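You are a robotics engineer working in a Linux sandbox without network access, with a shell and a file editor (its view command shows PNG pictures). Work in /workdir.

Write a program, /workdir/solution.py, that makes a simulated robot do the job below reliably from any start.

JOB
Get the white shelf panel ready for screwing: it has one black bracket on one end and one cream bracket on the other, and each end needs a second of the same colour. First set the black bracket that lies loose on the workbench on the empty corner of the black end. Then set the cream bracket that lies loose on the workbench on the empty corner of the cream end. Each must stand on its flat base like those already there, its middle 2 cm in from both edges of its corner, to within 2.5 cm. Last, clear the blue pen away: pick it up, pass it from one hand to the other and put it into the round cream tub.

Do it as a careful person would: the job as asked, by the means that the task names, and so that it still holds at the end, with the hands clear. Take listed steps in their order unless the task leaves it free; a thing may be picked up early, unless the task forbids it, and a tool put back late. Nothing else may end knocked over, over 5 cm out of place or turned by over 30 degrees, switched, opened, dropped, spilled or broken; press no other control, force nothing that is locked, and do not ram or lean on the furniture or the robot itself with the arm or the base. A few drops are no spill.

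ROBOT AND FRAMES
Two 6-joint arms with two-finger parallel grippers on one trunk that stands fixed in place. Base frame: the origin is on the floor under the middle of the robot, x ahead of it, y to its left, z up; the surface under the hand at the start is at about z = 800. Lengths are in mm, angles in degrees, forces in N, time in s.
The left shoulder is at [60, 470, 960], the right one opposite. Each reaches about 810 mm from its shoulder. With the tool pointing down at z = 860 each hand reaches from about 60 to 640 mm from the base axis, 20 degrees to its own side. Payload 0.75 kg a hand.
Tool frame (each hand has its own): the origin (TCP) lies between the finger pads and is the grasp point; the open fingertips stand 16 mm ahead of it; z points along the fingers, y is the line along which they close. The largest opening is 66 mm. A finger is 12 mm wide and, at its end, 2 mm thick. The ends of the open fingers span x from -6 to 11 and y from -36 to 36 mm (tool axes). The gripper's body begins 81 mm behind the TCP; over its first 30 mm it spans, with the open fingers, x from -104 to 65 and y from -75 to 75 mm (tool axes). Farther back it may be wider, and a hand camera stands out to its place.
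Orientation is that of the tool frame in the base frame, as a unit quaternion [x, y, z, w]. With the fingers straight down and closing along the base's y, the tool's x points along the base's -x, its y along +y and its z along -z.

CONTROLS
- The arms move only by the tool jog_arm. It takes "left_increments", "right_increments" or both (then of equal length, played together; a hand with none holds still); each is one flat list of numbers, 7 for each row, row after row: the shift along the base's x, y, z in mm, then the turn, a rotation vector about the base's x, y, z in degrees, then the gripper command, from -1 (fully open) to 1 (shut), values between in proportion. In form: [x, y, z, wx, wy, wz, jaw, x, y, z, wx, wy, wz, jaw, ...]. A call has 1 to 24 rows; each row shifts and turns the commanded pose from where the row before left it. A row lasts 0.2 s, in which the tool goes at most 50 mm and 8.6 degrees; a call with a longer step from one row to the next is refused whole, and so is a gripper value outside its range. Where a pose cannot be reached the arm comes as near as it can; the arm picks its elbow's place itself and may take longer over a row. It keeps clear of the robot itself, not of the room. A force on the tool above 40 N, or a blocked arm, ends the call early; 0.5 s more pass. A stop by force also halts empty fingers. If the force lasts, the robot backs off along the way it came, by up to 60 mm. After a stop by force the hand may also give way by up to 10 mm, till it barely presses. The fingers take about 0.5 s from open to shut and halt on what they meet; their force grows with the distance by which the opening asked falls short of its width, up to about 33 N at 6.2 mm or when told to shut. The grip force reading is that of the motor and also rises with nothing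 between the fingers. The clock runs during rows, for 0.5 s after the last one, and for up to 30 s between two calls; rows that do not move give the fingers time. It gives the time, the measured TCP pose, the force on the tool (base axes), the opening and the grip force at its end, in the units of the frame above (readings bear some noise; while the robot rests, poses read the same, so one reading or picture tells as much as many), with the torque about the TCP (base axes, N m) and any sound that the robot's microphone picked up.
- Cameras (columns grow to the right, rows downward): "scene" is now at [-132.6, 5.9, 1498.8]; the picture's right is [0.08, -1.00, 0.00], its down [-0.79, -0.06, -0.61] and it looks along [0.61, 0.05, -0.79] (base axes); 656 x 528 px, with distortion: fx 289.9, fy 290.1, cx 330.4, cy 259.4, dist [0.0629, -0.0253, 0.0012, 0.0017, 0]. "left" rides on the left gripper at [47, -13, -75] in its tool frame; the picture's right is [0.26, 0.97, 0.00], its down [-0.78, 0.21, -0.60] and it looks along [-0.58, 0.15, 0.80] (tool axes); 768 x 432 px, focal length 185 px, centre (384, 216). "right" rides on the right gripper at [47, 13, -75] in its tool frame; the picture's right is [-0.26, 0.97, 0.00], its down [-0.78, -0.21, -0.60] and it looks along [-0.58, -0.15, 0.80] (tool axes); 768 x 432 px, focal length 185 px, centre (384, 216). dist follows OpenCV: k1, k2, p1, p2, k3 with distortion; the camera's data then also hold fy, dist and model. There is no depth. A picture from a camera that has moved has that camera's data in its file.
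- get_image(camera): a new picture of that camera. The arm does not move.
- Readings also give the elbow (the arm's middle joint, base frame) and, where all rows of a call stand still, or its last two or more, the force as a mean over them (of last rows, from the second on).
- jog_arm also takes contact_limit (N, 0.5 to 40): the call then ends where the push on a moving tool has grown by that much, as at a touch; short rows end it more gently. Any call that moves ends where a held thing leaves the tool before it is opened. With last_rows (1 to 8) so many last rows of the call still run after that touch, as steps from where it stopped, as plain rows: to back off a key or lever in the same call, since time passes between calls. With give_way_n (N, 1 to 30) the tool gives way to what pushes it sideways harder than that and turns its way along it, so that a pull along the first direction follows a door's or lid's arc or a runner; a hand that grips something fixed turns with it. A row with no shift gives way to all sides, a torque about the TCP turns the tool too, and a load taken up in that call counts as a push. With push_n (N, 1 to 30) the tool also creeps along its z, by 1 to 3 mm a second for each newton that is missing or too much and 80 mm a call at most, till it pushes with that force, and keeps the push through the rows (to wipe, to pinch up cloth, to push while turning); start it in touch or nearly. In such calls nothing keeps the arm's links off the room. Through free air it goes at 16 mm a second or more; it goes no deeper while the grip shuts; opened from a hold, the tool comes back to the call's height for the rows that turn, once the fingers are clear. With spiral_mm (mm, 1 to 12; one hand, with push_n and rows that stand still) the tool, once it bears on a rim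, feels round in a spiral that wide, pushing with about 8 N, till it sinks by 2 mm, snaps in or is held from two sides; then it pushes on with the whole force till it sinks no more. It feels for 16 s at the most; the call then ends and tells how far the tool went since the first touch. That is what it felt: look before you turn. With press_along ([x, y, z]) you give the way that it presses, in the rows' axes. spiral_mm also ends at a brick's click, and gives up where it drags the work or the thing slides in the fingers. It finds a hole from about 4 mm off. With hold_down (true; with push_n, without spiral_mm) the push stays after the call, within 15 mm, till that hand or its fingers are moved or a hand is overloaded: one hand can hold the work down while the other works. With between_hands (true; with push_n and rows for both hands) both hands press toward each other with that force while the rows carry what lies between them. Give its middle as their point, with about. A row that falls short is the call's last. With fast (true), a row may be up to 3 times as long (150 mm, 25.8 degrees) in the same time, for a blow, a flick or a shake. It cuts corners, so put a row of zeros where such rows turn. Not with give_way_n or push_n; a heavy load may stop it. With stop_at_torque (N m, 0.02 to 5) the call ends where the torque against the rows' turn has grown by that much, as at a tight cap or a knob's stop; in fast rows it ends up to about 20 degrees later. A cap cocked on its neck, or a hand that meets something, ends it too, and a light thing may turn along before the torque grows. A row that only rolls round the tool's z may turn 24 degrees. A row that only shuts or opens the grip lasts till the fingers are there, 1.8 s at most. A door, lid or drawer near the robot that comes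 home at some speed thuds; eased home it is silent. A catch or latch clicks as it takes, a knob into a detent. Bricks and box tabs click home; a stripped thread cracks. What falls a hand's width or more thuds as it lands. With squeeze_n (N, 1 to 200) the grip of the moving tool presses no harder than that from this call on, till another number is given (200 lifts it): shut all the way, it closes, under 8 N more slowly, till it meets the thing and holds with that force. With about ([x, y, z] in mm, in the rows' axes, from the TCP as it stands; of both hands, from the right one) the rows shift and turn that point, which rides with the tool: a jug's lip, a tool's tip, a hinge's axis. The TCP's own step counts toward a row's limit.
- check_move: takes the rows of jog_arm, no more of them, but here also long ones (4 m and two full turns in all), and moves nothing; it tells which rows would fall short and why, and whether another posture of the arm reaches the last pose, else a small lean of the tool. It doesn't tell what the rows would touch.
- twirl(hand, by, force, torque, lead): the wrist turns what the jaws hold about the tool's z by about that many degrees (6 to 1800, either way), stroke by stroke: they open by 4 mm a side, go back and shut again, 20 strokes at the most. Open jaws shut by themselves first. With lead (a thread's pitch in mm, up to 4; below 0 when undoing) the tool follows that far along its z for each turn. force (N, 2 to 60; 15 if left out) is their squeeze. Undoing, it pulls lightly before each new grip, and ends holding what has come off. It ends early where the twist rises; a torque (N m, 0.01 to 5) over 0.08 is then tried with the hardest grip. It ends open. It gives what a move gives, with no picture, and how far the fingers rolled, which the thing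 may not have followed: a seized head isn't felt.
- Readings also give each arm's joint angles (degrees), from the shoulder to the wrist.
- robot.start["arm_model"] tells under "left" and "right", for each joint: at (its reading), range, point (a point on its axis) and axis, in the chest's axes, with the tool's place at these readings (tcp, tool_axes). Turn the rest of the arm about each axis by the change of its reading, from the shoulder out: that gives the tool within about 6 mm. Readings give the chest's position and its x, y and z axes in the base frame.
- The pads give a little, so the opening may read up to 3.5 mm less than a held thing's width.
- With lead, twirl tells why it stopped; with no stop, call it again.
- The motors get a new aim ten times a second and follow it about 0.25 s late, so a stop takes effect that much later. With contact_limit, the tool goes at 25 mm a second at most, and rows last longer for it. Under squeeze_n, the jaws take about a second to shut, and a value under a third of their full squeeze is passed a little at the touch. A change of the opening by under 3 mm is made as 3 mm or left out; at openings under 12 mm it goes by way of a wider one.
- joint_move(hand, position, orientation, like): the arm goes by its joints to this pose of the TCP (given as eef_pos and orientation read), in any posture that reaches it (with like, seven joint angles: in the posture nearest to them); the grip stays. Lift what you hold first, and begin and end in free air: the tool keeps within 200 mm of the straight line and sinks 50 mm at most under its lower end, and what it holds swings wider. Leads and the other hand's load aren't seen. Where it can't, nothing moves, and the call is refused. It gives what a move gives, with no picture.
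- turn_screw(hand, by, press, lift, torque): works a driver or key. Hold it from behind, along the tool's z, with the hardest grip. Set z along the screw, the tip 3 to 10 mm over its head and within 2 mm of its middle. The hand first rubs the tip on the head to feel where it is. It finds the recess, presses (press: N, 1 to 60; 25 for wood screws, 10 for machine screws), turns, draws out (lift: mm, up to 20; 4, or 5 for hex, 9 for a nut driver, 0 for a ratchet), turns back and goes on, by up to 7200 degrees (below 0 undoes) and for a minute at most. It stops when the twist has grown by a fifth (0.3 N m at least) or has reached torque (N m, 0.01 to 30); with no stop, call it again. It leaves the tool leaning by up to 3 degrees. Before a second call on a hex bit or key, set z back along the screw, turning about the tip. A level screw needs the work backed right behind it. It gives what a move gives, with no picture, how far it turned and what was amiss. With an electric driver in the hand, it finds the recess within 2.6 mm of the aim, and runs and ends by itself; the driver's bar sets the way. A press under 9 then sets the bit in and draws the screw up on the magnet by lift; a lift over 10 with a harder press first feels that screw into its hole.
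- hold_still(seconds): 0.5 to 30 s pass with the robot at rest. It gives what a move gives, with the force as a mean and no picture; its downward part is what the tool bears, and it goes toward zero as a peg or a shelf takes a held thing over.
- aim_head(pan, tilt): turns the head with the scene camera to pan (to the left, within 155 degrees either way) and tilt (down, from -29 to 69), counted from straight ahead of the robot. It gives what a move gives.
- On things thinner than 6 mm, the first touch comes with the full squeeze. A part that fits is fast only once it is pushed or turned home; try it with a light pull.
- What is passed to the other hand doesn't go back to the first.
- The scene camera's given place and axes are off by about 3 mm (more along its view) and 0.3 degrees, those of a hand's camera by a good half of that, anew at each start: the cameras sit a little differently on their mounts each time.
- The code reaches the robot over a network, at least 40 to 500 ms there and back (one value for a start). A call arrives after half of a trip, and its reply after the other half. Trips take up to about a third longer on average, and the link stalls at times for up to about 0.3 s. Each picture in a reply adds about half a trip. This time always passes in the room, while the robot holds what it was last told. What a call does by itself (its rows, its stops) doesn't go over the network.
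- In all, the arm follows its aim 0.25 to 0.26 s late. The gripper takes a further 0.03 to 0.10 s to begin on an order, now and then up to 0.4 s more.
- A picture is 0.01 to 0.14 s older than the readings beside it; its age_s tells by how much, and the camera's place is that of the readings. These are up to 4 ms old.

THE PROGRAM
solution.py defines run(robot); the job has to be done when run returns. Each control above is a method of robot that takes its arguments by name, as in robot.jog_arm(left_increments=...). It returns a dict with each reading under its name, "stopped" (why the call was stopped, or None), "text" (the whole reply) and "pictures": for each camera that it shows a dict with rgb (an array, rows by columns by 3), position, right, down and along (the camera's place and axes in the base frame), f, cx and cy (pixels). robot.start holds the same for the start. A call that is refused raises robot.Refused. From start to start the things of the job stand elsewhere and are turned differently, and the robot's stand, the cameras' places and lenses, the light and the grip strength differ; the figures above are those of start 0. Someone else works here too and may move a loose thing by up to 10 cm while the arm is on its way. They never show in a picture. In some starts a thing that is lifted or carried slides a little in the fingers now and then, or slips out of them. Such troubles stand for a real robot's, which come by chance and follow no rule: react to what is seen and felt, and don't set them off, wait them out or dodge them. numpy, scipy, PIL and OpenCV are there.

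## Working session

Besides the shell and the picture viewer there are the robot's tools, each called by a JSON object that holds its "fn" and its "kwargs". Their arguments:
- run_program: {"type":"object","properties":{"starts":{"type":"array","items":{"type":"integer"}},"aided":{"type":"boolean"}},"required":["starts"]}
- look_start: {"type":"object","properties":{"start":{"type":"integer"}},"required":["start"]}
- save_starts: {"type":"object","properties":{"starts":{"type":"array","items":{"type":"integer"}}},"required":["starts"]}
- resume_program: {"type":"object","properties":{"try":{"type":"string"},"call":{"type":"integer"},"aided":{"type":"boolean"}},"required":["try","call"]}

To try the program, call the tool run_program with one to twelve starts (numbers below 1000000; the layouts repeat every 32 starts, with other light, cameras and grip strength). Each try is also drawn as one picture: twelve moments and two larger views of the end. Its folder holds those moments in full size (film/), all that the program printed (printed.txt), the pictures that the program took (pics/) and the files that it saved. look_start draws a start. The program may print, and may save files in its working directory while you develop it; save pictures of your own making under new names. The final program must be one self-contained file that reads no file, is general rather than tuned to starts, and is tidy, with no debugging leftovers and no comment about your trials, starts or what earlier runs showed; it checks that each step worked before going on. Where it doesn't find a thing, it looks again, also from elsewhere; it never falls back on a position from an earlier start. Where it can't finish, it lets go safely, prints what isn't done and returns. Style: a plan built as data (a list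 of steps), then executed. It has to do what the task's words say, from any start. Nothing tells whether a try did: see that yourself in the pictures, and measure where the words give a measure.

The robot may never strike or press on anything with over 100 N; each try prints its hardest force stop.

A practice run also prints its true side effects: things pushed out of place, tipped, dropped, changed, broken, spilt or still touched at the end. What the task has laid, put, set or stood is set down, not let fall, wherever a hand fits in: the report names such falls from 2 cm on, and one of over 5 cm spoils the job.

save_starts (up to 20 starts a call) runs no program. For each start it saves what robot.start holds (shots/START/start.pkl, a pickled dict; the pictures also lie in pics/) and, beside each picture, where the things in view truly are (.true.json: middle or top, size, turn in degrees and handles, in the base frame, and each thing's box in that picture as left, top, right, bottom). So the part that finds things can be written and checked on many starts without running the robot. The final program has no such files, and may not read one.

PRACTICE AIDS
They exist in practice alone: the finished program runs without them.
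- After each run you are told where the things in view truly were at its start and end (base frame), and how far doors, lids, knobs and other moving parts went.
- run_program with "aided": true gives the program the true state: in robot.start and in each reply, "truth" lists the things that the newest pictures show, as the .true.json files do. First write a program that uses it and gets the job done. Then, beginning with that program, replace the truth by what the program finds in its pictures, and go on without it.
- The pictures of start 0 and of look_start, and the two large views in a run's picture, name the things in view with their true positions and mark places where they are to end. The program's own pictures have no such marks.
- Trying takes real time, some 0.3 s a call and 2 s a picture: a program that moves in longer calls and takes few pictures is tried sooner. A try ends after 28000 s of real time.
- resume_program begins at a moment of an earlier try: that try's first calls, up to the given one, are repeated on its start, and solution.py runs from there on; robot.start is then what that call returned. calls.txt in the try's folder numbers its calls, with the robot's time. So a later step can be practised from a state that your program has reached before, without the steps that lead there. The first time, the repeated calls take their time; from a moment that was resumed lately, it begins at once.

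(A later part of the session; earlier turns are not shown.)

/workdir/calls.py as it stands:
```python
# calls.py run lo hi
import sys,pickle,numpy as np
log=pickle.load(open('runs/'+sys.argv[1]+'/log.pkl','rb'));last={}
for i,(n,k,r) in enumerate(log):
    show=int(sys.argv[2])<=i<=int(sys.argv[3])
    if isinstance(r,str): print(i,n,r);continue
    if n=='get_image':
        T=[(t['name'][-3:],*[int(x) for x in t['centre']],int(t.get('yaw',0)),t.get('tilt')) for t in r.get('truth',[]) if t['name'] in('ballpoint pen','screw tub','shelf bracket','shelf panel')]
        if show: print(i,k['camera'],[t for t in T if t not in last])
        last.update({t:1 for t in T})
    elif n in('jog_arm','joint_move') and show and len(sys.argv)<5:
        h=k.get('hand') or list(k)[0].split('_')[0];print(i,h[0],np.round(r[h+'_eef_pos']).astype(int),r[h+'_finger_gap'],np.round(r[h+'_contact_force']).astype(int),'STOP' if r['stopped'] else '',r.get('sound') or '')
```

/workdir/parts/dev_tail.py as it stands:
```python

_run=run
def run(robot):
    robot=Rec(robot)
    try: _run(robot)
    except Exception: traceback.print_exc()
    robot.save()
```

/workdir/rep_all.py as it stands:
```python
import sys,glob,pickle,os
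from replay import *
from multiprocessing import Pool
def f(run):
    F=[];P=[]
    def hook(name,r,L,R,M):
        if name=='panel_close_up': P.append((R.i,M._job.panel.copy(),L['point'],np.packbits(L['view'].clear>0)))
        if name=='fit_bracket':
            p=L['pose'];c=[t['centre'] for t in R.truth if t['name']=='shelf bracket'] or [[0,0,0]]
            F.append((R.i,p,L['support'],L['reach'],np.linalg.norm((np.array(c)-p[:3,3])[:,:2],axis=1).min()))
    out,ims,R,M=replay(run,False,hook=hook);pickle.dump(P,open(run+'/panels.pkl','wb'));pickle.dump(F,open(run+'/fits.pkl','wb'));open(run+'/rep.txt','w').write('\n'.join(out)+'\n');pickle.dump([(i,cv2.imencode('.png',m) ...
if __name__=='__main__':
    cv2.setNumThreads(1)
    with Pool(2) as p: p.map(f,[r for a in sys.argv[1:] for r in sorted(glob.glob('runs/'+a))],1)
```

```bash
cd /workdir; OMP_NUM_THREADS=1 python rep_all.py '021_*'; for r in 78 99 46 35 104 101 105 109; do echo "$r $(grep -m1 -A4 ' grip ' runs/021_start$r/rep.txt | sed -nE 's/.*grip.*held (\[[^]]*\]).*/\1/p; s/.*touch_down.*( [^ ]+ +[^ ]+ +[^ ]+ +[^ ]+\]) xy.*/\1/p; s/.*fit_bracket.* d (\[[^]]*\]).*/d\1/p' | tr '\n' ' ')"; done; python calls.py 021_start99 31 40 | cut -c1-60
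```

```text
78 [ 4.2 -0.  16.4]  -0.  -1.8 -2.1 -2.1] d[-3.4  0.   1.4] 
99 [ 1.2 -0.  11.5] d[-8.  -3.5 -1.6] 
46 [ 3.8 -0.  11.1] d[ 4.1 -1.   0.4] 
35 [ 2.5  0.  11.4]  -4.4 -5.8 -6.7 -6.9] d[-8.8 -3.2 -2.4] 
104 [ 2.1  0.  12.3]  -2.8 -4.1 -4.3 -4.5] d[-7.2 -3.2  1.4] 
101 [ 2.9 -0.  13.5]  -5.1 -6.6 -6.9 -7.7] d[ 0.3 -1.8  1.3] 
105 [-0.4 -0.  12.5]  -0.4 -1.9 -2.4 -3.2] d[-1.5 -1.2 -0.6] 
109 [ 4.2 -0.  15. ] d[-1.3 -0.1 -1.3] 
31 r [ 454 -292  832] 18.8 [5 2 6]  
32 r [ 455 -291  829] 18.8 [3 2 5]  
33 r [ 455 -291  828] 18.8 [1 0 6]  
34 r [ 455 -291  827] 18.8 [1 1 9]  
35 r [ 455 -291  825] 18.8 [3 2 7]  
36 r [ 456 -291  825] 18.8 [ 2  1 10]  
37 r [ 456 -290  825] 18.8 [ 2  1 13]  
38 r [ 456 -290  824] 18.8 [0 0 3]  
39 r [ 456 -290  825] 34.2 [5 0 4]  
40 right [('ket', 449, -288, 819, 101, 0), ('ket', 525, -232
```

```bash
cd /workdir && wc -l parts/* && ls runs | tail -30
```

```text
   14 parts/dev_rec.py
    7 parts/dev_tail.py
   28 parts/inj1.py
   19 parts/inj2.py
   19 parts/inj3.py
   46 parts/inj4.py
  110 parts/p1_base.py
  142 parts/p2a_view.py
  139 parts/p2b_panel.py
  203 parts/p2c_bracket.py
  135 parts/p2d_pen.py
  222 parts/p3_arm.py
  113 parts/p4_grips.py
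  481 parts/p5_job.py
 1678 total
017_start114
017_start115
017_start74
017_start78
017_start79
017_start80
017_start82
017_start83
017_start96
018_start18
018_start78
019_start110
019_start78
020_start100
020_start114
020_start74
020_start77
020_start78
020_start80
020_start97
020_start98
020_start99
021_start101
021_start104
021_start105
021_start109
021_start35
021_start46
021_start78
021_start99
```

```bash
cd /workdir && cat parts/p3_arm.py
```

```text
# ---------------------------------------------------------------- arms

Load = namedtuple("Load", "thing pose")


class Kinematics:
    """Closed-form model of one arm: waist, shoulder, elbow and a three-axis wrist."""

    JOINTS = [0, 1, 3, 4, 5, 6]
    LOWEST = np.array([-165, -90, 42, -125, 12, -168])
    HIGHEST = np.array([165, 66, 168, 125, 112, 168])

    def __init__(self, model, chest):
        points = np.array(model["point"])[self.JOINTS]
        upper = points[2] - points[1]
        self.shoulder = points[1] + chest
        self.upper = np.linalg.norm(upper)
        self.fore = np.linalg.norm(points[4] - points[2])
        self.hand = np.linalg.norm(model["tcp"] - points[4])
        self.mirror = np.sign(model["axis"][0][2])
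        ahead = turn_z(self.mirror * model["at"][0])[:, 0]
        self.crook = bearing([upper @ ahead, upper[2]]) + model["at"][1]

    def pose_at(self, joints):
        waist, shoulder, elbow, forearm, wrist, roll = joints
        plane = turn_z(self.mirror * waist)
        upper = plane @ turn_y(shoulder - self.crook)
        fore = plane @ turn_y(shoulder + elbow - 90)
        hand = fore @ turn_x(self.mirror * forearm) @ turn_y(wrist) @ turn_x(self.mirror * roll)
        reach = self.upper * upper[:, 0] + self.fore * fore[:, 0] + self.hand * hand[:, 0]
        return frame(self.shoulder + reach, hand @ turn_y(90))

    def joints_for(self, pose):
        reach = pose[:3, 3] - self.hand * pose[:3, 2] - self.shoulder
        span, heading = np.linalg.norm(reach), bearing(reach)
        rise = np.degrees(np.arcsin(reach[2] / span))
        links = np.array([self.upper, self.fore])
        cosines = (links ** 2 + span ** 2 - links[::-1] ** 2) / (2 * links * span)
        over, under = np.degrees(np.arccos(np.clip(cosines, -1, 1)))
        shoulder = self.crook - rise - over
        bend = (turn_z(heading) @ turn_y(under - rise)).T @ pose[:3, :3] @ turn_y(-90)
        return np.array([self.mirror * heading, shoulder, 90 - shoulder + under - rise,
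                         self.mirror * bearing([-bend[2, 0], bend[1, 0]]),
                         np.degrees(np.arccos(np.clip(bend[0, 0], -1, 1))),
                         self.mirror * bearing([bend[0, 2], bend[0, 1]])])

    def ease(self, *poses):
        """How many degrees the tightest joint has to spare; below 0 is out of reach."""
        joints = np.array([self.joints_for(pose) for pose in poses])
        return np.minimum(joints - self.LOWEST, self.HIGHEST - joints).min()

    def nearest_joints(self, pose):
        return np.clip(self.joints_for(pose), self.LOWEST, self.HIGHEST)

    def lifted(self, pose, z):
        """The pose raised to a level, and drawn in so that the arm stays well bent."""
        inward = unit((self.shoulder - pose[:3, 3]) * [1, 1, 0])
        poses = [shifted(pose, (z - pose[2, 3]) * UP + way * inward) for way in range(0, 200, 10)]
        return max(poses, key=lambda pose: min(self.joints_for(pose)[2], self.LOWEST[2] + 20))

    def heading_to(self, point):
        return bearing(point - self.shoulder)


class Arm(Kinematics):
    """Moves one hand, making up for the joints' friction.

    The readings are some millimetres off, but so is the hand's camera: what that camera
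    finds close by is where the hand has to go by its readings.
    """

    # How far a joint's command lies beyond the joint while its angle falls, and while it rises.
    LAG = np.array([[-0.22, -2.35, -0.7, -0.15, -0.2, -0.2], [0.25, -0.2, 0.15, 0.15, 0.2, 0.25]])
    TRANSIT_Z = 1000.0
    EMPTY_GAP = 1.0

    def __init__(self, robot, side):
        super().__init__(robot.start["arm_model"][side], robot.start["chest position"])
        self.robot, self.side = robot, side
        self.lag = self.LAG.copy()
        self.jaw = -1.0
        self.load = None
        self.parked = False
        self.take(robot.start)
        self.command = self.pose

    def take(self, reply):
        axes = Rotation.from_quat(reply[self.side + "_orientation"]).as_matrix()
        self.pose = frame(reply[self.side + "_eef_pos"], axes)
        self.joints = self.joints_for(self.pose)
        self.gap = reply[self.side + "_finger_gap"]

    def take_move(self, reply):
        """Takes the readings after a move and makes sure that it went as commanded."""
        self.take(reply)
        if reply["stopped"] or "out of reach" in reply["text"]:
            self.command = self.pose
            raise Setback(f"the {self.side} arm {reply['stopped'] or 'fell short'}")
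        if self.load and self.gap < self.EMPTY_GAP:
            self.command = self.pose
            raise Setback(f"the {self.load.thing} slipped out of the {self.side} hand")

    def play(self, commands, **options):
        """Leads the commanded pose through these poses, one row each where the limits allow."""
        rows, last = [], self.command
        for command in commands:
            step = step_between(last, command)
            parts = int(max(np.linalg.norm(step[:3]) / 48, np.linalg.norm(step[3:]) / 8.3)) + 1
            rows += [step / parts] * parts
            last = command
        self.parked = False
        for first in range(0, len(rows), 24):
            batch = rows[first:first + 24]
            numbers = [float(value) for row in batch for value in (*row, self.jaw)]
            self.take_move(self.robot.jog_arm(**{self.side + "_increments": numbers}, **options))
            for row in batch:
                self.command = stepped(self.command, row)

    def commands_for(self, path):
        """The poses to command so that the joints take this path in spite of their lag."""
        lead = np.clip(self.joints_for(self.command) - self.joints, *self.lag)
        last = self.joints.copy()
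        for joints in path:
            moving = np.abs(joints - last) > 0.06
            lead = np.where(moving, np.where(joints > last, self.lag[1], self.lag[0]), lead)
            last[moving] = joints[moving]
            yield self.pose_at(joints + lead)

    def learn_lag(self, before):
        lead = self.joints_for(self.command) - self.joints
        for way, moved in enumerate((self.joints < before - 0.3, self.joints > before + 0.3)):
            moved &= np.abs(lead - self.lag[way]) < np.abs(lead - self.lag[1 - way])
            self.lag[way, moved] += 0.3 * (lead - self.lag[way])[moved]
        self.lag = np.clip(self.lag, self.LAG - 0.7, self.LAG + 0.7)

    def move(self, goal, speed=22.0):
        """Goes to a pose: the tool on a straight line, the wrist the way its joints allow."""
        start = self.joints
        sweep = self.nearest_joints(goal) - start
        line = goal[:3, 3] - self.pose[:3, 3]
        count = int(max(np.linalg.norm(line), 3.5 * np.abs(sweep).max()) / speed) + 3
        path = []
        for share in (1 - np.cos(np.pi * np.arange(1, count + 1) / count)) / 2:
            axes = self.pose_at(start + share * sweep)[:3, :3]
            path.append(self.nearest_joints(frame(self.pose[:3, 3] + share * line, axes)))
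        self.play(self.commands_for(path))
        self.learn_lag(start if count < 4 else path[-4])

    def rise_to(self, z):
        if self.pose[2, 3] < z - 20:
            self.move(self.lifted(self.pose, z))

    def travel(self, goal):
        """Goes to a pose over the top of whatever stands on the bench."""
        self.rise_to(max(self.TRANSIT_Z, goal[2, 3]))
        if goal[2, 3] < self.TRANSIT_Z - 20:
            self.move(self.lifted(goal, self.TRANSIT_Z))
        self.move(goal)

    def touch_down(self, goal, doubt=8.0):
        """Comes down on a pose whose level is in doubt, till the hand sinks no more."""
        self.move(shifted(goal, doubt * UP), speed=8)
        step, levels = 2.0, [self.pose[2, 3]]
        path = [self.joints_for(shifted(self.pose, -depth * UP))
                for depth in np.arange(step, levels[0] - goal[2, 3] + doubt + 2 * step, step)]
        for command in list(self.commands_for(path)):
            self.play([command])
            levels.append(self.pose[2, 3])
            if len(levels) > 3 and levels[-3] - levels[-1] < 0.7 * step:
                self.play([shifted(self.command, 4 * step * UP)])
                return

    def swing(self, goal):
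        """Goes through free air by the joints, which also makes the commanded pose known."""
        joints = self.nearest_joints(goal)
        goal = self.pose_at(joints)
        quaternion = Rotation.from_matrix(goal[:3, :3]).as_quat()
        self.take_move(self.robot.joint_move(hand=self.side, position=goal[:3, 3].tolist(),
                                             orientation=quaternion.tolist(),
                                             like=np.insert(joints, 2, 0.0).tolist()))
        self.command = goal

    def rest(self, seconds):
        self.take(self.robot.hold_still(seconds=seconds))

    def withdraw(self):
        """Leaves the work and, unless it carries a bracket, the scene camera's view of it."""
        self.rest(0.5)
        if self.load and self.gap < self.EMPTY_GAP or not self.load and self.gap < 25:
            self.open_to(32)
        if self.parked:
            return
        if self.load and self.load.thing != "pen":
            self.rise_to(PANEL_Z + 60)
            self.swing(self.pose)
            return
        if self.pose[2, 3] < self.TRANSIT_Z + 20:
            self.move(shifted(self.pose, 90 * UP) if self.load else backed_off(self.pose, 50))
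        self.rise_to(self.TRANSIT_Z + 50)
        self.swing(frame([380 if self.load else 290, self.shoulder[1], 1120], tool_axes(0, 12)))
        self.parked = True

    def open_to(self, gap, **options):
        self.load = None
        self.jaw = 1 - 2 * gap / FULL_GAP
        self.play([self.command] * 3, **options)

    def grip(self, thing, pose, widths, squeeze=FULL_SQUEEZE):
        """Shuts on a thing that has this pose in the tool's frame and one of these widths."""
        opening = self.gap
        self.open_to(0, squeeze_n=squeeze)
        if not min(widths) - 3.5 < self.gap < max(widths) + 4:
            self.open_to(opening)
            raise Setback(f"the {self.side} hand missed the {thing}")
        self.load = Load(thing, pose)

    def picture(self):
        view = View(self.robot.get_image(camera=self.side)["pictures"][self.side])
        view.hide_fingers(self.pose, self.gap)
        return view
```

```bash
cd /workdir && cat parts/p5_job.py
```

```text
# ---------------------------------------------------------------- the job

class Job:
    """What is known of the bench, and the actions that the plan is made of.

    An action raises Setback where it did not work, and does nothing where it is not needed,
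    so that a step can always be begun anew.
    """

    HEAD_AIMS = ((0, 50), (12, 46), (-12, 54))
    VANTAGES = ((380, 330), (380, 80), (520, 200))
    HANDOVER = np.array([385.0, 0.0, 1000.0])
    # Nearing a held-out pen: where to look from, how much higher if need be, and the doubt left.
    TAKING_STAGES = (([(-20, -50, -115), (-20, 50, -115)], (0, 18, 36), [20, 20, 20, 0, 15, 8]),
                     ([(-22, 35, -60), (-22, -35, -60)], (0, 15, 30), [8, 8, 8, 0, 8, 5]),
                     ([(0, 0, -45)], (0,), [2, 7, 2, 0, 2, 4]),
                     ([(0, 0, 0)], (0,), [2, 4, 2, 0, 2, 2]))

    def __init__(self, robot):
        self.robot = robot
        self.arms = [Arm(robot, "left"), Arm(robot, "right")]
        self.head_aims = itertools.cycle(self.HEAD_AIMS)
        self.scene = self.panel = self.corners = self.clutter = self.tub = None
        self.setting = self.setter = self.missed_axis = None
        self.done = set()
        self.marks = {}
        self.last_seen = {}
        self.pen_owner = None

    # ---- looking

    def turn_head(self):
        pan, tilt = next(self.head_aims)
        self.robot.aim_head(pan=pan, tilt=tilt)

    def overview(self):
        return View(self.robot.get_image(camera="scene")["pictures"]["scene"])

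    def hand_views(self):
        """What the free hands see from above the bench, one picture after another."""
        for (x, y), arm in itertools.product(self.VANTAGES, self.arms):
            if all(other.parked for other in self.arms) and not arm.load:
                point = np.array([x, y * np.sign(arm.shoulder[1]), 1050])
                arm.travel(frame(point, tool_axes(arm.heading_to(point), 10)))
                view = arm.picture()
                arm.withdraw()
                yield view

    def seek(self, finder, what):
        for view in itertools.chain([self.scene], self.hand_views()):
            found = finder(view)
            if found is not None:
                return found
        raise Setback(f"{what} was not found")

    def panel_in(self, view):
        """The panel's pose in a view, with its ends the same way round as before."""
        panel = find_panel(view)
        if panel is not None and self.panel is not None and panel[:3, 0] @ self.panel[:3, 0] < 0:
            panel = panel @ frame(axes=turn_z(180))
        return panel

    def corners_in(self, view):
        panel = self.panel if view is self.scene else self.panel_in(view)
        return None if panel is None else find_corners(view, panel)

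    def survey(self):
        """Clears the view and takes stock of the bench."""
        for arm in sorted(self.arms, key=lambda arm: bool(arm.load)):
            arm.withdraw()
        self.scene = self.overview()
        self.panel = self.seek(self.panel_in, "the panel")
        self.corners = self.corners or self.seek(self.corners_in, "a bracket on each end")
        self.tub = None
        if all(arm.parked for arm in self.arms):
            self.clutter = Clutter(self.scene, self.panel)
        if not any(arm.load for arm in self.arms):
            self.check_nothing_undone()

    def look_at(self, arm, spot, height):
        """A hand's view of a spot from so high above it."""
        looks = [backed_off(frame(spot, tool_axes(arm.heading_to(spot), tilt)),
                            height / np.cos(np.radians(tilt))) for tilt in range(0, 46, 5)]
        arm.travel(min(looks, key=lambda look: self.clutter.round_hand(look)
                       - min(arm.ease(look), 18)))
        return arm.picture()

    def holder(self, thing):
        return next((arm for arm in self.arms if arm.load and arm.load.thing == thing), None)

    # ---- brackets

    def standing_brackets(self, panel=None):
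        """Where the brackets are that must stay put."""
        places = [corners.taken for corners in self.corners.values()]
        places += [corners.empty for colour, corners in self.corners.items() if colour in self.done]
        return out_of(self.panel if panel is None else panel, places)

    def bracket_spots(self, colour):
        """Places where the loose bracket may be, each the likeliest in a new picture."""
        if colour in self.last_seen:
            yield self.last_seen.pop(colour)
        tried = []
        for view in itertools.chain((self.overview() for _ in range(4)), self.hand_views()):
            for spot in spot_brackets(view, self.panel, colour):
                if (apart(self.standing_brackets(), spot).min() > 45
                        and all(apart(other, spot) > 18 for other in tried)
                        and min(apart(arm.shoulder, spot) for arm in self.arms) < 720):
                    tried.append(spot)
                    yield spot
                    break

    def bracket_in(self, view, near, reach, **options):
        """The poses of a bracket and of the panel, if that is near; None for what isn't seen."""
        panel = None
        if beyond_panel(self.panel, near) < reach + 25:
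            panel = panel_close_up(view, self.panel, near)
        if panel is not None:
            hide_panel_edges(view, panel)
        if panel is None or beyond_panel(self.panel, near) > 0:
            return fit_bracket(view, near, reach, **options), panel
        # On the white face few edges may show, and the panel gives the level better than they do.
        bracket = fit_bracket(view, near, reach, **{**options, "least": FAINT_SUPPORT})
        if bracket is not None:
            foot = out_of(panel, into(panel, bracket[:3, 3]) * [1, 1, 0])
            level = BRACKET.resting(foot, bracket[:3, :3])[2, 3]
            bracket[:3, 3] = view.on_level(view.project(bracket[:3, 3]), level)[0]
        return bracket, panel

    def inspect(self, arm, spot, colour):
        """A close view of the loose bracket and what bracket_in finds there; None if no such."""
        arm.open_to(50)
        for height, reach in ((175, 45), (80, 25)):
            spot = np.r_[spot[:2], surface_under(self.panel, spot) + Bracket.HALF[2]]
            view = self.look_at(arm, spot, height)
            bracket, panel = self.bracket_in(view, spot, reach)
            if bracket is None or bracket_colour(view, bracket) != colour:
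                return None
            spot = bracket[:3, 3]
            if apart(self.standing_brackets(panel), spot).min() < 35:
                return None
        return view, bracket, panel

    def find_bracket(self, colour):
        """Inspects likely places, each with the arm that could best take the bracket from it."""
        goal = out_of(self.panel, self.corners[colour].empty)
        for spot in self.bracket_spots(colour):
            arm = min(self.arms, key=lambda arm: max(apart(arm.shoulder, spot),
                                                     min(apart(arm.shoulder, goal), 690)))
            found = self.inspect(arm, spot, colour)
            if found:
                return arm, *found
            arm.withdraw()
        raise Setback(f"the {colour} bracket was not found")

    def is_on_corner(self, colour, bracket, panel):
        return (bracket is not None and panel is not None and stands(bracket)
                and apart(into(panel, bracket[:3, 3]), self.corners[colour].empty) < 11)

    def choose_grip(self, colour, arm, view, bracket):
        """Where on the panel the bracket goes, the axis to close along, the grip and the end axes.

        A bracket that must be stood up or change hands goes by way of the panel's middle.
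        """
        corner = self.corners[colour].empty
        places = [corner] * int(stands(bracket)) + [np.zeros(3)]
        inward = self.panel[:3, :3] @ unit(-np.sign(corner))
        on_bench = beyond_panel(self.panel, bracket[:3, 3]) > 0
        options = []
        for (rank, place), axis in itertools.product(enumerate(places), (0, 1)):
            extra = (100 * rank + 20 * on_bench * crowding(view, bracket, axis)
                     + 12 * (axis == self.missed_axis))
            moves = bracket_moves(arm, bracket, axis, out_of(self.panel, place), inward,
                                  self.clutter)
            options += [(cost + extra, (place, axis, *move)) for cost, move in moves]
        return cheapest(options, f"the {colour} bracket")

    def pick_bracket(self, colour):
        if self.holder(f"{colour} bracket"):
            return
        arm, view, bracket, panel = self.find_bracket(colour)
        self.setter = arm
        if self.is_on_corner(colour, bracket, panel):
            self.last_seen[colour] = bracket[:3, 3]
            return
        place, axis, grip, axes = self.choose_grip(colour, arm, view, bracket)
        hold = np.linalg.inv(bracket) @ grip
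        self.setting = BRACKET.resting(place, self.panel[:3, :3].T @ axes)

        arm.open_to(42 if stands(bracket) else 54)
        arm.move(backed_off(grip, 85))
        for distance in (35, 0):
            arm.move(backed_off(bracket @ hold, distance), speed=8)
            bracket = self.bracket_again(arm, bracket)
            if bracket is None:
                raise Setback(f"the {colour} bracket is not where it was")
        if (np.abs(into(bracket @ hold, arm.pose[:3, 3])) > [3.5, 7, 3.5]).any():
            arm.move(bracket @ hold)
        held = np.linalg.inv(hold)
        held[[0, 2], 3] = into(arm.pose, bracket[:3, 3])[[0, 2]]
        self.missed_axis = axis
        arm.grip(f"{colour} bracket", held, 2 * Bracket.HALF, GENTLE_SQUEEZE)
        self.missed_axis = None

    def bracket_again(self, arm, bracket):
        """The pose of a bracket in a new picture; None unless it lies much as it did."""
        found, _ = self.bracket_in(arm.picture(), bracket[:3, 3], 14, rests=[bracket[:3, :3]],
                                   least=FAINT_SUPPORT)
        if found is None:
            return None
        if stands(found) and found[:3, 0] @ bracket[:3, 0] < 0:
            found = found @ frame(axes=turn_z(180))
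        return found if abs(step_between(bracket, found)[5]) < 15 else None

    def carry(self, arm, goal):
        """Takes a bracket to above a pose, no higher than the things on the way make it need."""
        start, end = (arm.pose @ arm.load.pose)[:3, 3], (goal @ arm.load.pose)[:3, 3]
        route = np.concatenate([circle(point * [1, 1, 0], 35)[::4]
                                for point in np.linspace(start, end, 20)])
        route = route[apart(route, start) > 45]
        level = PANEL_Z + 20
        if len(route) and apart(route[:, None], self.standing_brackets()).min() < 25:
            level += 2 * Bracket.HALF[2]
        while len(route) and self.clutter.at(route + (level - 10) * UP) > 1:
            level += 20
        for pose, middle in ((arm.pose, start), (goal, end)):
            arm.move(shifted(pose, (level + Bracket.HALF[2] - middle[2]) * UP), speed=12)

    def set_bracket(self, colour):
        arm = self.holder(f"{colour} bracket")
        if not arm:
            return
        place = self.setting[:3, 3]
        release = self.panel @ self.setting @ np.linalg.inv(arm.load.pose)
        # From a little aside, the fingers do not hide the corner.
        self.carry(arm, release @ frame([-34, 0, -35]))
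        panel = self.panel_under(arm, place) if place[:2].any() else self.panel
        release = shifted(release, out_of(panel, place) - out_of(self.panel, place))
        arm.move(shifted(release, 22 * UP), speed=12)
        arm.touch_down(release, doubt=12)
        self.last_seen[colour] = (arm.pose @ arm.load.pose)[:3, 3]
        self.release_bracket(arm)

    def panel_under(self, arm, corner):
        """The panel's pose as the hand with the bracket has it, if need be from farther aside."""
        for _ in range(3):
            view = arm.picture()
            view.hide(out_of(arm.pose @ arm.load.pose, 1.25 * BRACKET.points))
            panel = panel_close_up(view, self.panel, out_of(self.panel, corner))
            if panel is not None:
                return panel
            aside = -unit(arm.pose[:3, 0] * [1, 1, 0])
            arm.move(shifted(arm.pose, 25 * aside + 15 * UP), speed=12)
        raise Setback("the panel is not where it was")

    def release_bracket(self, arm):
        """Opens the hand; a bracket that clings to a finger gets to slide off where it belongs."""
        bracket = arm.pose @ arm.load.pose
        arm.open_to(arm.gap + 16)
        found = self.bracket_again(arm, bracket)
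        if found is not None and abs(into(arm.pose, found[:3, 3])[1]) > 5:
            arm.move(shifted(arm.pose, 6 * UP))
            arm.rest(30)
        arm.move(backed_off(arm.pose, 40), speed=8)

    def check_bracket(self, colour):
        """Looks at the bracket that was just set down, close by and then in the overview."""
        arm, corner = self.setter, self.corners[colour].empty
        arm.open_to(50)
        arm.move(arm.pose @ frame([-15, 0, -15]))
        bracket, panel = self.bracket_in(arm.picture(), self.last_seen[colour], 20, favour=1.4)
        measured = bracket is not None and panel is not None
        if bracket is not None and not stands(bracket):
            raise Setback(f"the {colour} bracket does not stand on its base")
        if measured and not self.is_on_corner(colour, bracket, panel):
            raise Setback(f"the {colour} bracket is not on its corner yet")
        arm.withdraw()
        (strength,), (mark,) = corner_marks(self.overview(), self.panel, [corner])
        if strength > LEAST_MARK:
            self.marks[colour] = mark
        elif not measured:
            raise Setback(f"the {colour} bracket does not show on its corner")
        self.last_seen[colour] = out_of(self.panel, corner)

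    def check_nothing_undone(self):
        for colour in self.done & set(self.marks):
            (strength,), (mark,) = corner_marks(self.scene, self.panel,
                                                [self.corners[colour].empty])
            if strength < LEAST_MARK / 2 or apart(mark, self.marks[colour]) > 12:
                self.done.remove(colour)
                raise Setback(f"the {colour} bracket has moved off its corner")

    # ---- the pen

    def pick_pen(self):
        if self.holder("pen") or self.pen_owner and self.sees_pen_in_tub():
            return
        self.locate_tub()
        pen = self.seek(lambda view: spot_pen(view, self.tub), "the pen")
        pen[2, 3] = surface_under(self.panel, pen[:3, 3]) + PEN_RADIUS
        arm = self.pen_owner or self.choose_giver(pen[:3, 3])
        arm.open_to(60)
        pen = fit_pen([self.look_at(arm, pen[:3, 3], 180)], pen, [15, 15, 0, 0, 0, 8])
        options = pen_grips(arm, pen, not self.pen_owner, self.clutter, self.panel)
        pen, grip = cheapest(options, "the pen")
        hold = np.linalg.inv(pen) @ grip

        arm.open_to(40)
        arm.travel(backed_off(frame(out_of(pen, [20, 0, 0]), grip[:3, :3]), 90))
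        pen = fit_pen([arm.picture()], pen, [15, 15, 3, 0, 0, 8])
        arm.move(backed_off(pen @ hold, 30), speed=12)
        pen = fit_pen([arm.picture()], pen, [4, 6, 0, 0, 0, 4])
        arm.open_to(32)
        arm.touch_down(pen @ hold, doubt=12)
        pen[2, 3] += arm.pose[2, 3] - (pen @ hold)[2, 3]
        pen = fit_pen([arm.picture()], pen, [4, 4, 0, 0, 0, 4])
        arm.grip("pen", np.linalg.inv(hold), [2 * PEN_RADIUS])
        arm.move(shifted(arm.pose, 40 * UP), speed=8)

    def choose_giver(self, pen):
        """The hand that picks the pen up, so that the other one can reach the tub."""
        return min(itertools.permutations(self.arms),
                   key=lambda pair: max(apart(pair[0].shoulder, pen) + 150,
                                        apart(pair[1].shoulder, self.tub)))[0]

    def pass_pen(self):
        if self.pen_owner:
            return
        giver = self.holder("pen")
        taker = next(arm for arm in self.arms if arm is not giver)
        take = frame(self.HANDOVER, tool_axes(bearing(giver.shoulder - taker.shoulder), 75))
        offered = take @ frame(PEN_SEAT, turn_y(PEN_SLANT - 90)) @ frame([PEN_GRIP, 0, 0])
        offer = offered @ np.linalg.inv(giver.load.pose)
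        giver.rise_to(offer[2, 3])
        giver.move(offer, speed=16)

        taker.open_to(48)
        taker.move(backed_off(take, 150))
        pen = giver.pose @ giver.load.pose
        for stances, rises, spread in self.TAKING_STAGES:
            views = [self.view_offer(taker, pen, taking_pose(pen, take) @ frame(stance), rises)
                     for stance in stances]
            pen = fit_pen(views, pen, spread, [PEN_GRIP, 0, 0], (True, False))
        miss = out_of(pen, [-PEN_GRIP, 0, 0]) - out_of(taker.pose, PEN_SEAT)
        if np.linalg.norm(miss) > 5:
            taker.move(shifted(taker.pose, miss))
        held = np.linalg.inv(taker.pose) @ pen
        slant = bearing(held[[2, 0], 0])
        taker.grip("pen", frame(held[:3, 3] * [1, 0, 1], turn_y(slant - 90)), [2 * PEN_RADIUS])
        giver.open_to(44)
        self.pen_owner = taker
        giver.withdraw()

    @staticmethod
    def view_offer(taker, pen, stance, rises):
        """The taker's view from a stance, or from higher up if its fingers hide the pen's end."""
        for rise in rises:
            taker.move(stance @ frame([-rise, 0, 0]), speed=12)
            view = taker.picture()
            streak = trace_pen(view, pen, 60, (True, False))
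            if streak and streak[1].any():
                break
        return view

    def locate_tub(self):
        if self.tub is None:
            self.tub = self.seek(find_tub, "the tub")

    def look_into_tub(self):
        """The view of the tub from the hand that has or had the pen, and the tub's place in it."""
        self.locate_tub()
        arm = self.pen_owner
        looks = [frame(self.tub + TUB_HEIGHT * UP, tool_axes(arm.heading_to(self.tub), tilt))
                 @ frame([-12, 0, -155 / np.cos(np.radians(tilt))]) for tilt in range(30, 56, 5)]
        arm.travel(max(looks, key=lambda look: min(arm.ease(look), 18)))
        view = arm.picture()
        return view, self.tub_in(view, self.tub)

    @staticmethod
    def tub_in(view, near):
        tub = find_tub(view, near, level_doubt=8.0)
        if tub is None:
            raise Setback("the tub is not where it was")
        return tub

    def put_pen(self):
        arm = self.holder("pen")
        if not arm:
            return
        view, tub = self.look_into_tub()
        self.check_held_pen(arm, view)
        above, inside = cheapest(pen_insertions(arm, tub), "the tub")
        # From just short of the tub its whole rim shows, and little way is left to go wrong.
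        arm.move(shifted(above, -35 * unit(above[:3, 2] * [1, 1, 0])), speed=14)
        view = arm.picture()
        nib = out_of(above @ arm.load.pose, PEN_ENDS[1])
        self.check_held_pen(arm, view)
        miss = self.tub_in(view, tub) - tub + nib - out_of(above @ arm.load.pose, PEN_ENDS[1])
        arm.move(shifted(above, miss), speed=10)
        arm.touch_down(shifted(inside, miss), doubt=14)
        view = self.overview()
        elsewhere = find_tub(view) if find_tub(view, self.tub) is None else None
        if elsewhere is not None and apart(elsewhere, self.tub) < 120:
            raise Setback("the tub was moved")
        arm.open_to(40)
        arm.move(shifted(arm.pose, 70 * UP), speed=10)

    @staticmethod
    def check_held_pen(arm, view):
        pen = fit_pen([view], arm.pose @ arm.load.pose, [4, 2, 2, 0, 12, 1.5],
                      [-PEN_GRIP, 0, 0], (False, True))
        arm.load = Load("pen", np.linalg.inv(arm.pose) @ pen)

    def sees_pen_in_tub(self):
        seen = shows_pen_in_tub(*self.look_into_tub())
        self.pen_owner.withdraw()
        return seen

    def check_pen(self):
        if not self.sees_pen_in_tub():
            raise Setback("the pen is not in the tub")

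    # ---- giving up

    def let_go(self, arm):
        """Lays what a hand still holds on the panel and takes the hand away."""
        if arm.load:
            goal = cheapest(resting_places(arm, self.panel, self.clutter), "the panel")
            arm.travel(shifted(goal, 50 * UP))
            arm.touch_down(goal, doubt=25)
            arm.open_to(40)
        arm.withdraw()


# ---------------------------------------------------------------- the plan

Step = namedtuple("Step", "name aim actions")

PLAN = [
    Step("black", "set the black bracket on the empty corner of the black end",
         [(Job.survey,), (Job.pick_bracket, "black"), (Job.set_bracket, "black"),
          (Job.check_bracket, "black")]),
    Step("cream", "set the cream bracket on the empty corner of the cream end",
         [(Job.survey,), (Job.pick_bracket, "cream"), (Job.set_bracket, "cream"),
          (Job.check_bracket, "cream")]),
    Step("pen", "pass the pen from one hand to the other and put it into the tub",
         [(Job.survey,), (Job.pick_pen,), (Job.pass_pen,), (Job.put_pen,), (Job.check_pen,)]),
    Step("review", "see that both brackets still stand on their corners", [(Job.survey,)]),
]
TRIES = 7


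def attempt(job, actions):
    """Works through some actions; tells whether they all worked."""
    try:
        for action, *arguments in actions:
            action(job, *arguments)
        return True
    except (Setback, job.robot.Refused) as setback:
        print(f"Setback: {setback}")
        job.turn_head()
        return False


def run(robot):
    job = Job(robot)
    job.turn_head()
    failures = Counter()
    remaining = PLAN
    while remaining and max(failures.values(), default=0) < TRIES:
        step = remaining[0]
        if attempt(job, step.actions):
            job.done.add(step.name)
        else:
            failures[step.name] += 1
        remaining = [step for step in PLAN if step.name not in job.done]
    for arm in sorted(job.arms, key=lambda arm: bool(arm.load)):
        any(attempt(job, [(Job.let_go, arm)]) for _ in range(3))
    for step in remaining:
        print(f"Not done: {step.aim}")
```

```bash
cd /workdir && cat parts/p4_grips.py && cat calls.py && cat ed.py && cat build.sh
```

```text
# ---------------------------------------------------------------- choosing grips

PITCHES = (0, 10, -10, 20, -20, 30, -35, 45)
PEN_GRIP = 41.0  # how far from the pen's middle either hand holds it
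PEN_SLANT = 38.0  # between the pen and the fingers of the hand that takes it over
PEN_SEAT = np.array([3.0, 0.0, 4.0])  # where it then crosses those fingers


def cheapest(options, what):
    """The best of some pairs of a cost and a choice."""
    cost, choice = min(options, key=lambda option: option[0], default=(np.inf, None))
    if cost == np.inf:
        raise Setback(f"{what} is out of reach")
    return choice


def strain(arm, *poses):
    """A cost that grows as joints come near their limits."""
    ease = arm.ease(*poses)
    return np.inf if ease < 0 else max(18 - ease, 0)


def grip_pose(point, closing, pitch, drop):
    """The tool's pose with `point` between the fingers, whose tips end `drop` lower."""
    axes = np.c_[np.cross(UP, closing), closing, -UP] @ turn_y(-pitch)
    overlap = (drop - FINGER_WIDTH / 2 * abs(axes[2, 0])) / -axes[2, 2]
    return frame(point - axes @ (FINGERTIP - [0, 0, overlap]), axes)


def bracket_moves(arm, bracket, axis, place, inward, clutter):
    """Costs of ways to take a bracket to a place, each with the grip and its axes at the place.

    The fingers close along the bracket's `axis`; along its x they must stay above the ears.
    The hand's camera sees the panel's edges best from the `inward` side of the place.
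    A bracket that has fallen over is turned towards upright by as much as the hand can pitch.
    """
    mouth = bracket[:3, 2]
    if abs(bracket[2, axis]) > 0.1 or axis == 0 and mouth[2] < -0.5:
        return
    for sign, pitch in itertools.product((1, -1), PITCHES):
        closing = sign * bracket[:3, axis]
        righting = np.clip(bearing([mouth[2], np.cross(mouth, UP) @ closing]),
                           -np.ptp(PITCHES), np.ptp(PITCHES))
        if not min(PITCHES) - 1 < pitch - righting < max(PITCHES) + 1:
            continue
        grip = grip_pose(bracket[:3, 3], closing, pitch, 3.0 * axis + abs(pitch) / 20)
        cost = (strain(arm, grip, backed_off(grip, 40)) + 2 * clutter.round_hand(grip)
                + 0.2 * abs(pitch) + 6 * (axis == 0))
        for spin in range(0, 360, 15):
            axes = turn_z(spin) @ turn(righting * closing) @ bracket[:3, :3]
            release = BRACKET.resting(place, axes) @ np.linalg.inv(bracket) @ grip
            sweep = np.abs(arm.joints_for(release) - arm.joints_for(grip))[3:].sum()
            yield (cost + strain(arm, release, shifted(release, 30 * UP), backed_off(release, 50))
                   + 2 * clutter.round_hand(release) - 3 * release[:3, 0] @ inward
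                   + 0.01 * sweep), (grip, axes)


def resting_places(arm, panel, clutter):
    """Costs of the tool's poses that lay what the hand holds flat on the panel's bare part."""
    held = arm.load.pose
    half_length = PEN_LENGTH / 2 if arm.load.thing == "pen" else Bracket.EAR[0]
    for along, heading, pitch in itertools.product((-50, 0, 50), range(0, 360, 15), PITCHES):
        axes = tool_axes(heading, pitch)
        slope = abs(axes[2] @ held[:3, 0])
        middle = out_of(panel, [along, 0, 8 + half_length * slope])
        tool = frame(middle - axes @ held[:3, 3], axes)
        yield (strain(arm, tool, shifted(tool, 50 * UP)) + 2 * clutter.round_hand(tool)
               + 100 * slope), tool


def pen_grips(arm, pen, to_pass, clutter, panel):
    """Costs of ways to take up the pen, each with the pen's pose and the grip.

    To be passed on, its long end lies away from the hand's camera; to be put away, towards it.
    """
    along, best_pitch = (PEN_GRIP, 0) if to_pass else (-PEN_GRIP, -35)
    for spin, pitch in itertools.product((0, 180), PITCHES):
        turned = pen @ frame(axes=turn_z(spin))
        point = out_of(turned, [along, 0, 0])
        grip = grip_pose(point, -turned[:3, 1], pitch, PEN_RADIUS)
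        ledge = any(surface_under(panel, point + side * turned[:3, 1])
                    > surface_under(panel, point) for side in (-20, 20))
        yield (strain(arm, grip, backed_off(grip, 60)) + 2 * clutter.round_hand(grip)
               + 0.3 * abs(pitch - best_pitch) + 20 * ledge), (turned, grip)


def taking_pose(pen, like):
    """The tool's pose for taking over a pen that is held out, turned least from `like`."""
    closing = unit(like[:3, 1] - pen[:3, 0] * (pen[:3, 0] @ like[:3, 1]))
    axes = turn(np.degrees(np.cross(like[:3, 1], closing))) @ like[:3, :3]
    return frame(out_of(pen, [-PEN_GRIP, 0, 0]) - axes @ PEN_SEAT, axes)


def pen_insertions(arm, tub):
    """Costs of ways to stand the held pen in the tub, each with the poses above and in it.

    The pen is best let go leaning, much as it will come to rest.
    """
    held, depth = arm.load.pose, TUB_HEIGHT - TUB_FLOOR
    for swerve, tilt in itertools.product(range(-45, 46, 15), range(0, 81, 4)):
        axes = tool_axes(arm.heading_to(tub) + swerve, tilt)
        pointing, tip = axes @ held[:3, 0], axes @ out_of(held, PEN_ENDS[1])
        lean = np.degrees(np.arccos(-pointing[2]))
        if lean > 30:
            continue
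        above = frame(tub + (TUB_HEIGHT + 30) * UP - tip, axes)
        inside = frame(tub + (TUB_FLOOR + depth / 2) * UP - tip
                       - pointing / pointing[2] * depth / 2, axes)
        sweep = np.abs(arm.joints_for(above) - arm.joints).max()
        yield (strain(arm, above, inside) + 0.4 * abs(lean - 18) + 0.15 * tilt
               + 0.03 * abs(swerve) + 0.02 * sweep), (above, inside)

# calls.py run lo hi
import sys,pickle,numpy as np
log=pickle.load(open('runs/'+sys.argv[1]+'/log.pkl','rb'));last={}
for i,(n,k,r) in enumerate(log):
    show=int(sys.argv[2])<=i<=int(sys.argv[3])
    if isinstance(r,str): print(i,n,r);continue
    if n=='get_image':
        T=[(t['name'][-3:],*[int(x) for x in t['centre']],int(t.get('yaw',0)),t.get('tilt')) for t in r.get('truth',[]) if t['name'] in('ballpoint pen','screw tub','shelf bracket','shelf panel')]
        if show: print(i,k['camera'],[t for t in T if t not in last])
        last.update({t:1 for t in T})
    elif n in('jog_arm','joint_move') and show and len(sys.argv)<5:
        h=k.get('hand') or list(k)[0].split('_')[0];print(i,h[0],np.round(r[h+'_eef_pos']).astype(int),r[h+'_finger_gap'],np.round(r[h+'_contact_force']).astype(int),'STOP' if r['stopped'] else '',r.get('sound') or '')
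def sub(path,pairs):
    s=open(path).read()
    for a,b in pairs:
        if isinstance(a,tuple):
            i=s.index(a[0]);j=s.index(a[1],i) if a[1] else len(s);s=s[:i]+b+s[j:]
        else:
            assert s.count(a)==1,(path,a,s.count(a));s=s.replace(a,b)
    open(path,'w').write(s)
cd /workdir; cat parts/p[0-9]*.py > lib.py
if [ "$1" = final ]; then cp lib.py solution.py; else cat lib.py parts/dev_rec.py parts/dev_tail.py $1 > solution.py; fi
```

```bash
cd /workdir && cat parts/p1_base.py && ls runs/021_start99 && head -c 1500 runs/021_start99/printed.txt
```

```text
"""Sets two brackets on a shelf panel, then passes a pen from hand to hand into a tub.

Lengths are in mm and angles in degrees. Poses are 4 x 4 matrices, in the base frame
unless they are said to be in a tool's frame.
"""
import itertools
from collections import Counter, namedtuple

import cv2
import numpy as np
from scipy import ndimage
from scipy.optimize import least_squares, minimize
from scipy.spatial.transform import Rotation

BENCH_Z = 800.0
PANEL_LENGTH, PANEL_WIDTH, PANEL_THICKNESS = 350.0, 137.0, 10.0
PANEL_Z = BENCH_Z + PANEL_THICKNESS
INSET = 20.0
PEN_LENGTH, PEN_RADIUS = 127.0, 4.3  # the length is that of the blue part, without the nib
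TUB_RADIUS, TUB_FOOT_RADIUS, TUB_HEIGHT, TUB_FLOOR = 37.5, 34.0, 85.0, 12.0

FULL_GAP = 66.0
GENTLE_SQUEEZE, FULL_SQUEEZE = 10.0, 200.0  # in N; a hard grip bites into a bracket's thin wall
FINGERTIP, FINGER_WIDTH = np.array([3.0, 0.0, 16.0]), 12.0
UP = np.array([0.0, 0.0, 1.0])


class Setback(Exception):
    """A step did not work out; it may be tried again after a new look."""


# ---------------------------------------------------------------- geometry

def unit(vectors):
    return vectors / (np.linalg.norm(vectors, axis=-1, keepdims=True) + 1e-12)


def turn(rotation_vector):
    return cv2.Rodrigues(np.radians(np.asarray(rotation_vector, float)))[0]


def turn_vector(rotation):
    return Rotation.from_matrix(rotation).as_rotvec(degrees=True)


def turn_x(angle):
    return turn([angle, 0, 0])


def turn_y(angle):
    return turn([0, angle, 0])


def turn_z(angle):
    return turn([0, 0, angle])


def bearing(vector):
    return np.degrees(np.arctan2(vector[1], vector[0]))


def frame(origin=(0, 0, 0), axes=np.eye(3)):
    pose = np.eye(4)
    pose[:3, :3], pose[:3, 3] = axes, origin
    return pose


def twist(values):
    """The pose for a shift and a rotation vector."""
    return frame(values[:3], turn(values[3:]))


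def step_between(start, end):
    """The shift and the rotation vector, in base axes, from one pose to another."""
    return np.r_[end[:3, 3] - start[:3, 3], turn_vector(end[:3, :3] @ start[:3, :3].T)]


def stepped(pose, step):
    return frame(pose[:3, 3] + step[:3], turn(step[3:]) @ pose[:3, :3])


def shifted(pose, shift):
    return frame(pose[:3, 3] + shift, pose[:3, :3])


def backed_off(tool, distance):
    return shifted(tool, -distance * tool[:3, 2])


def about(pivot, motion):
    return frame(pivot) @ motion @ frame(-np.asarray(pivot))


def apart(one, other):
    """The distance between points as seen from above."""
    return np.linalg.norm((one - other)[..., :2], axis=-1)


def out_of(pose, points):
    return np.asarray(points) @ pose[:3, :3].T + pose[:3, 3]


def into(pose, points):
    return (np.asarray(points) - pose[:3, 3]) @ pose[:3, :3]


def tool_axes(heading, tilt, roll=0.0):
    """Fingers down, swung up by `tilt` towards `heading`, the hand camera underneath."""
    return turn_z(heading) @ turn_y(180 - tilt) @ turn_z(roll)

calls.txt
film
film.png
fits.pkl
ims.pkl
log.pkl
panels.pkl
pics
printed.txt
rep.txt
solution.py
```

```bash
cd /workdir && cat > nudge.py <<'EOF'
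# list moments where the panel moved, with the calls around it
import sys,pickle,glob,numpy as np
for d in sorted(glob.glob('runs/'+sys.argv[1])):
    log=pickle.load(open(d+'/log.pkl','rb'));last=None;li=0
    for i,(n,k,r) in enumerate(log):
        if isinstance(r,str): continue
        if n=='get_image':
            P=[t for t in r.get('truth',[]) if t['name']=='shelf panel']
            if P:
                c=np.r_[P[0]['centre'],P[0].get('yaw',0)]
                if last is not None and np.abs(c-last).max()>=1.5: print(d[5:],li,i,np.round(c-last,1))
                last=c;li=i
EOF
python nudge.py '02[01]_*'; echo; python nudge.py '01[67]_*'
```

```text
020_start100 23 37 [-3. -1.  0. -1.]
020_start99 24 40 [-4. -1.  0. -1.]
021_start104 42 57 [-3.  0.  0. -1.]
021_start35 24 40 [-5. -1.  0. -1.]
021_start46 24 38 [ 4. -1.  0.  0.]
021_start78 84 99 [-7.  3.  0.  0.]
021_start99 24 40 [-4. -1.  0. -1.]

017_start114 61 67 [-1. -5.  0. -2.]
```

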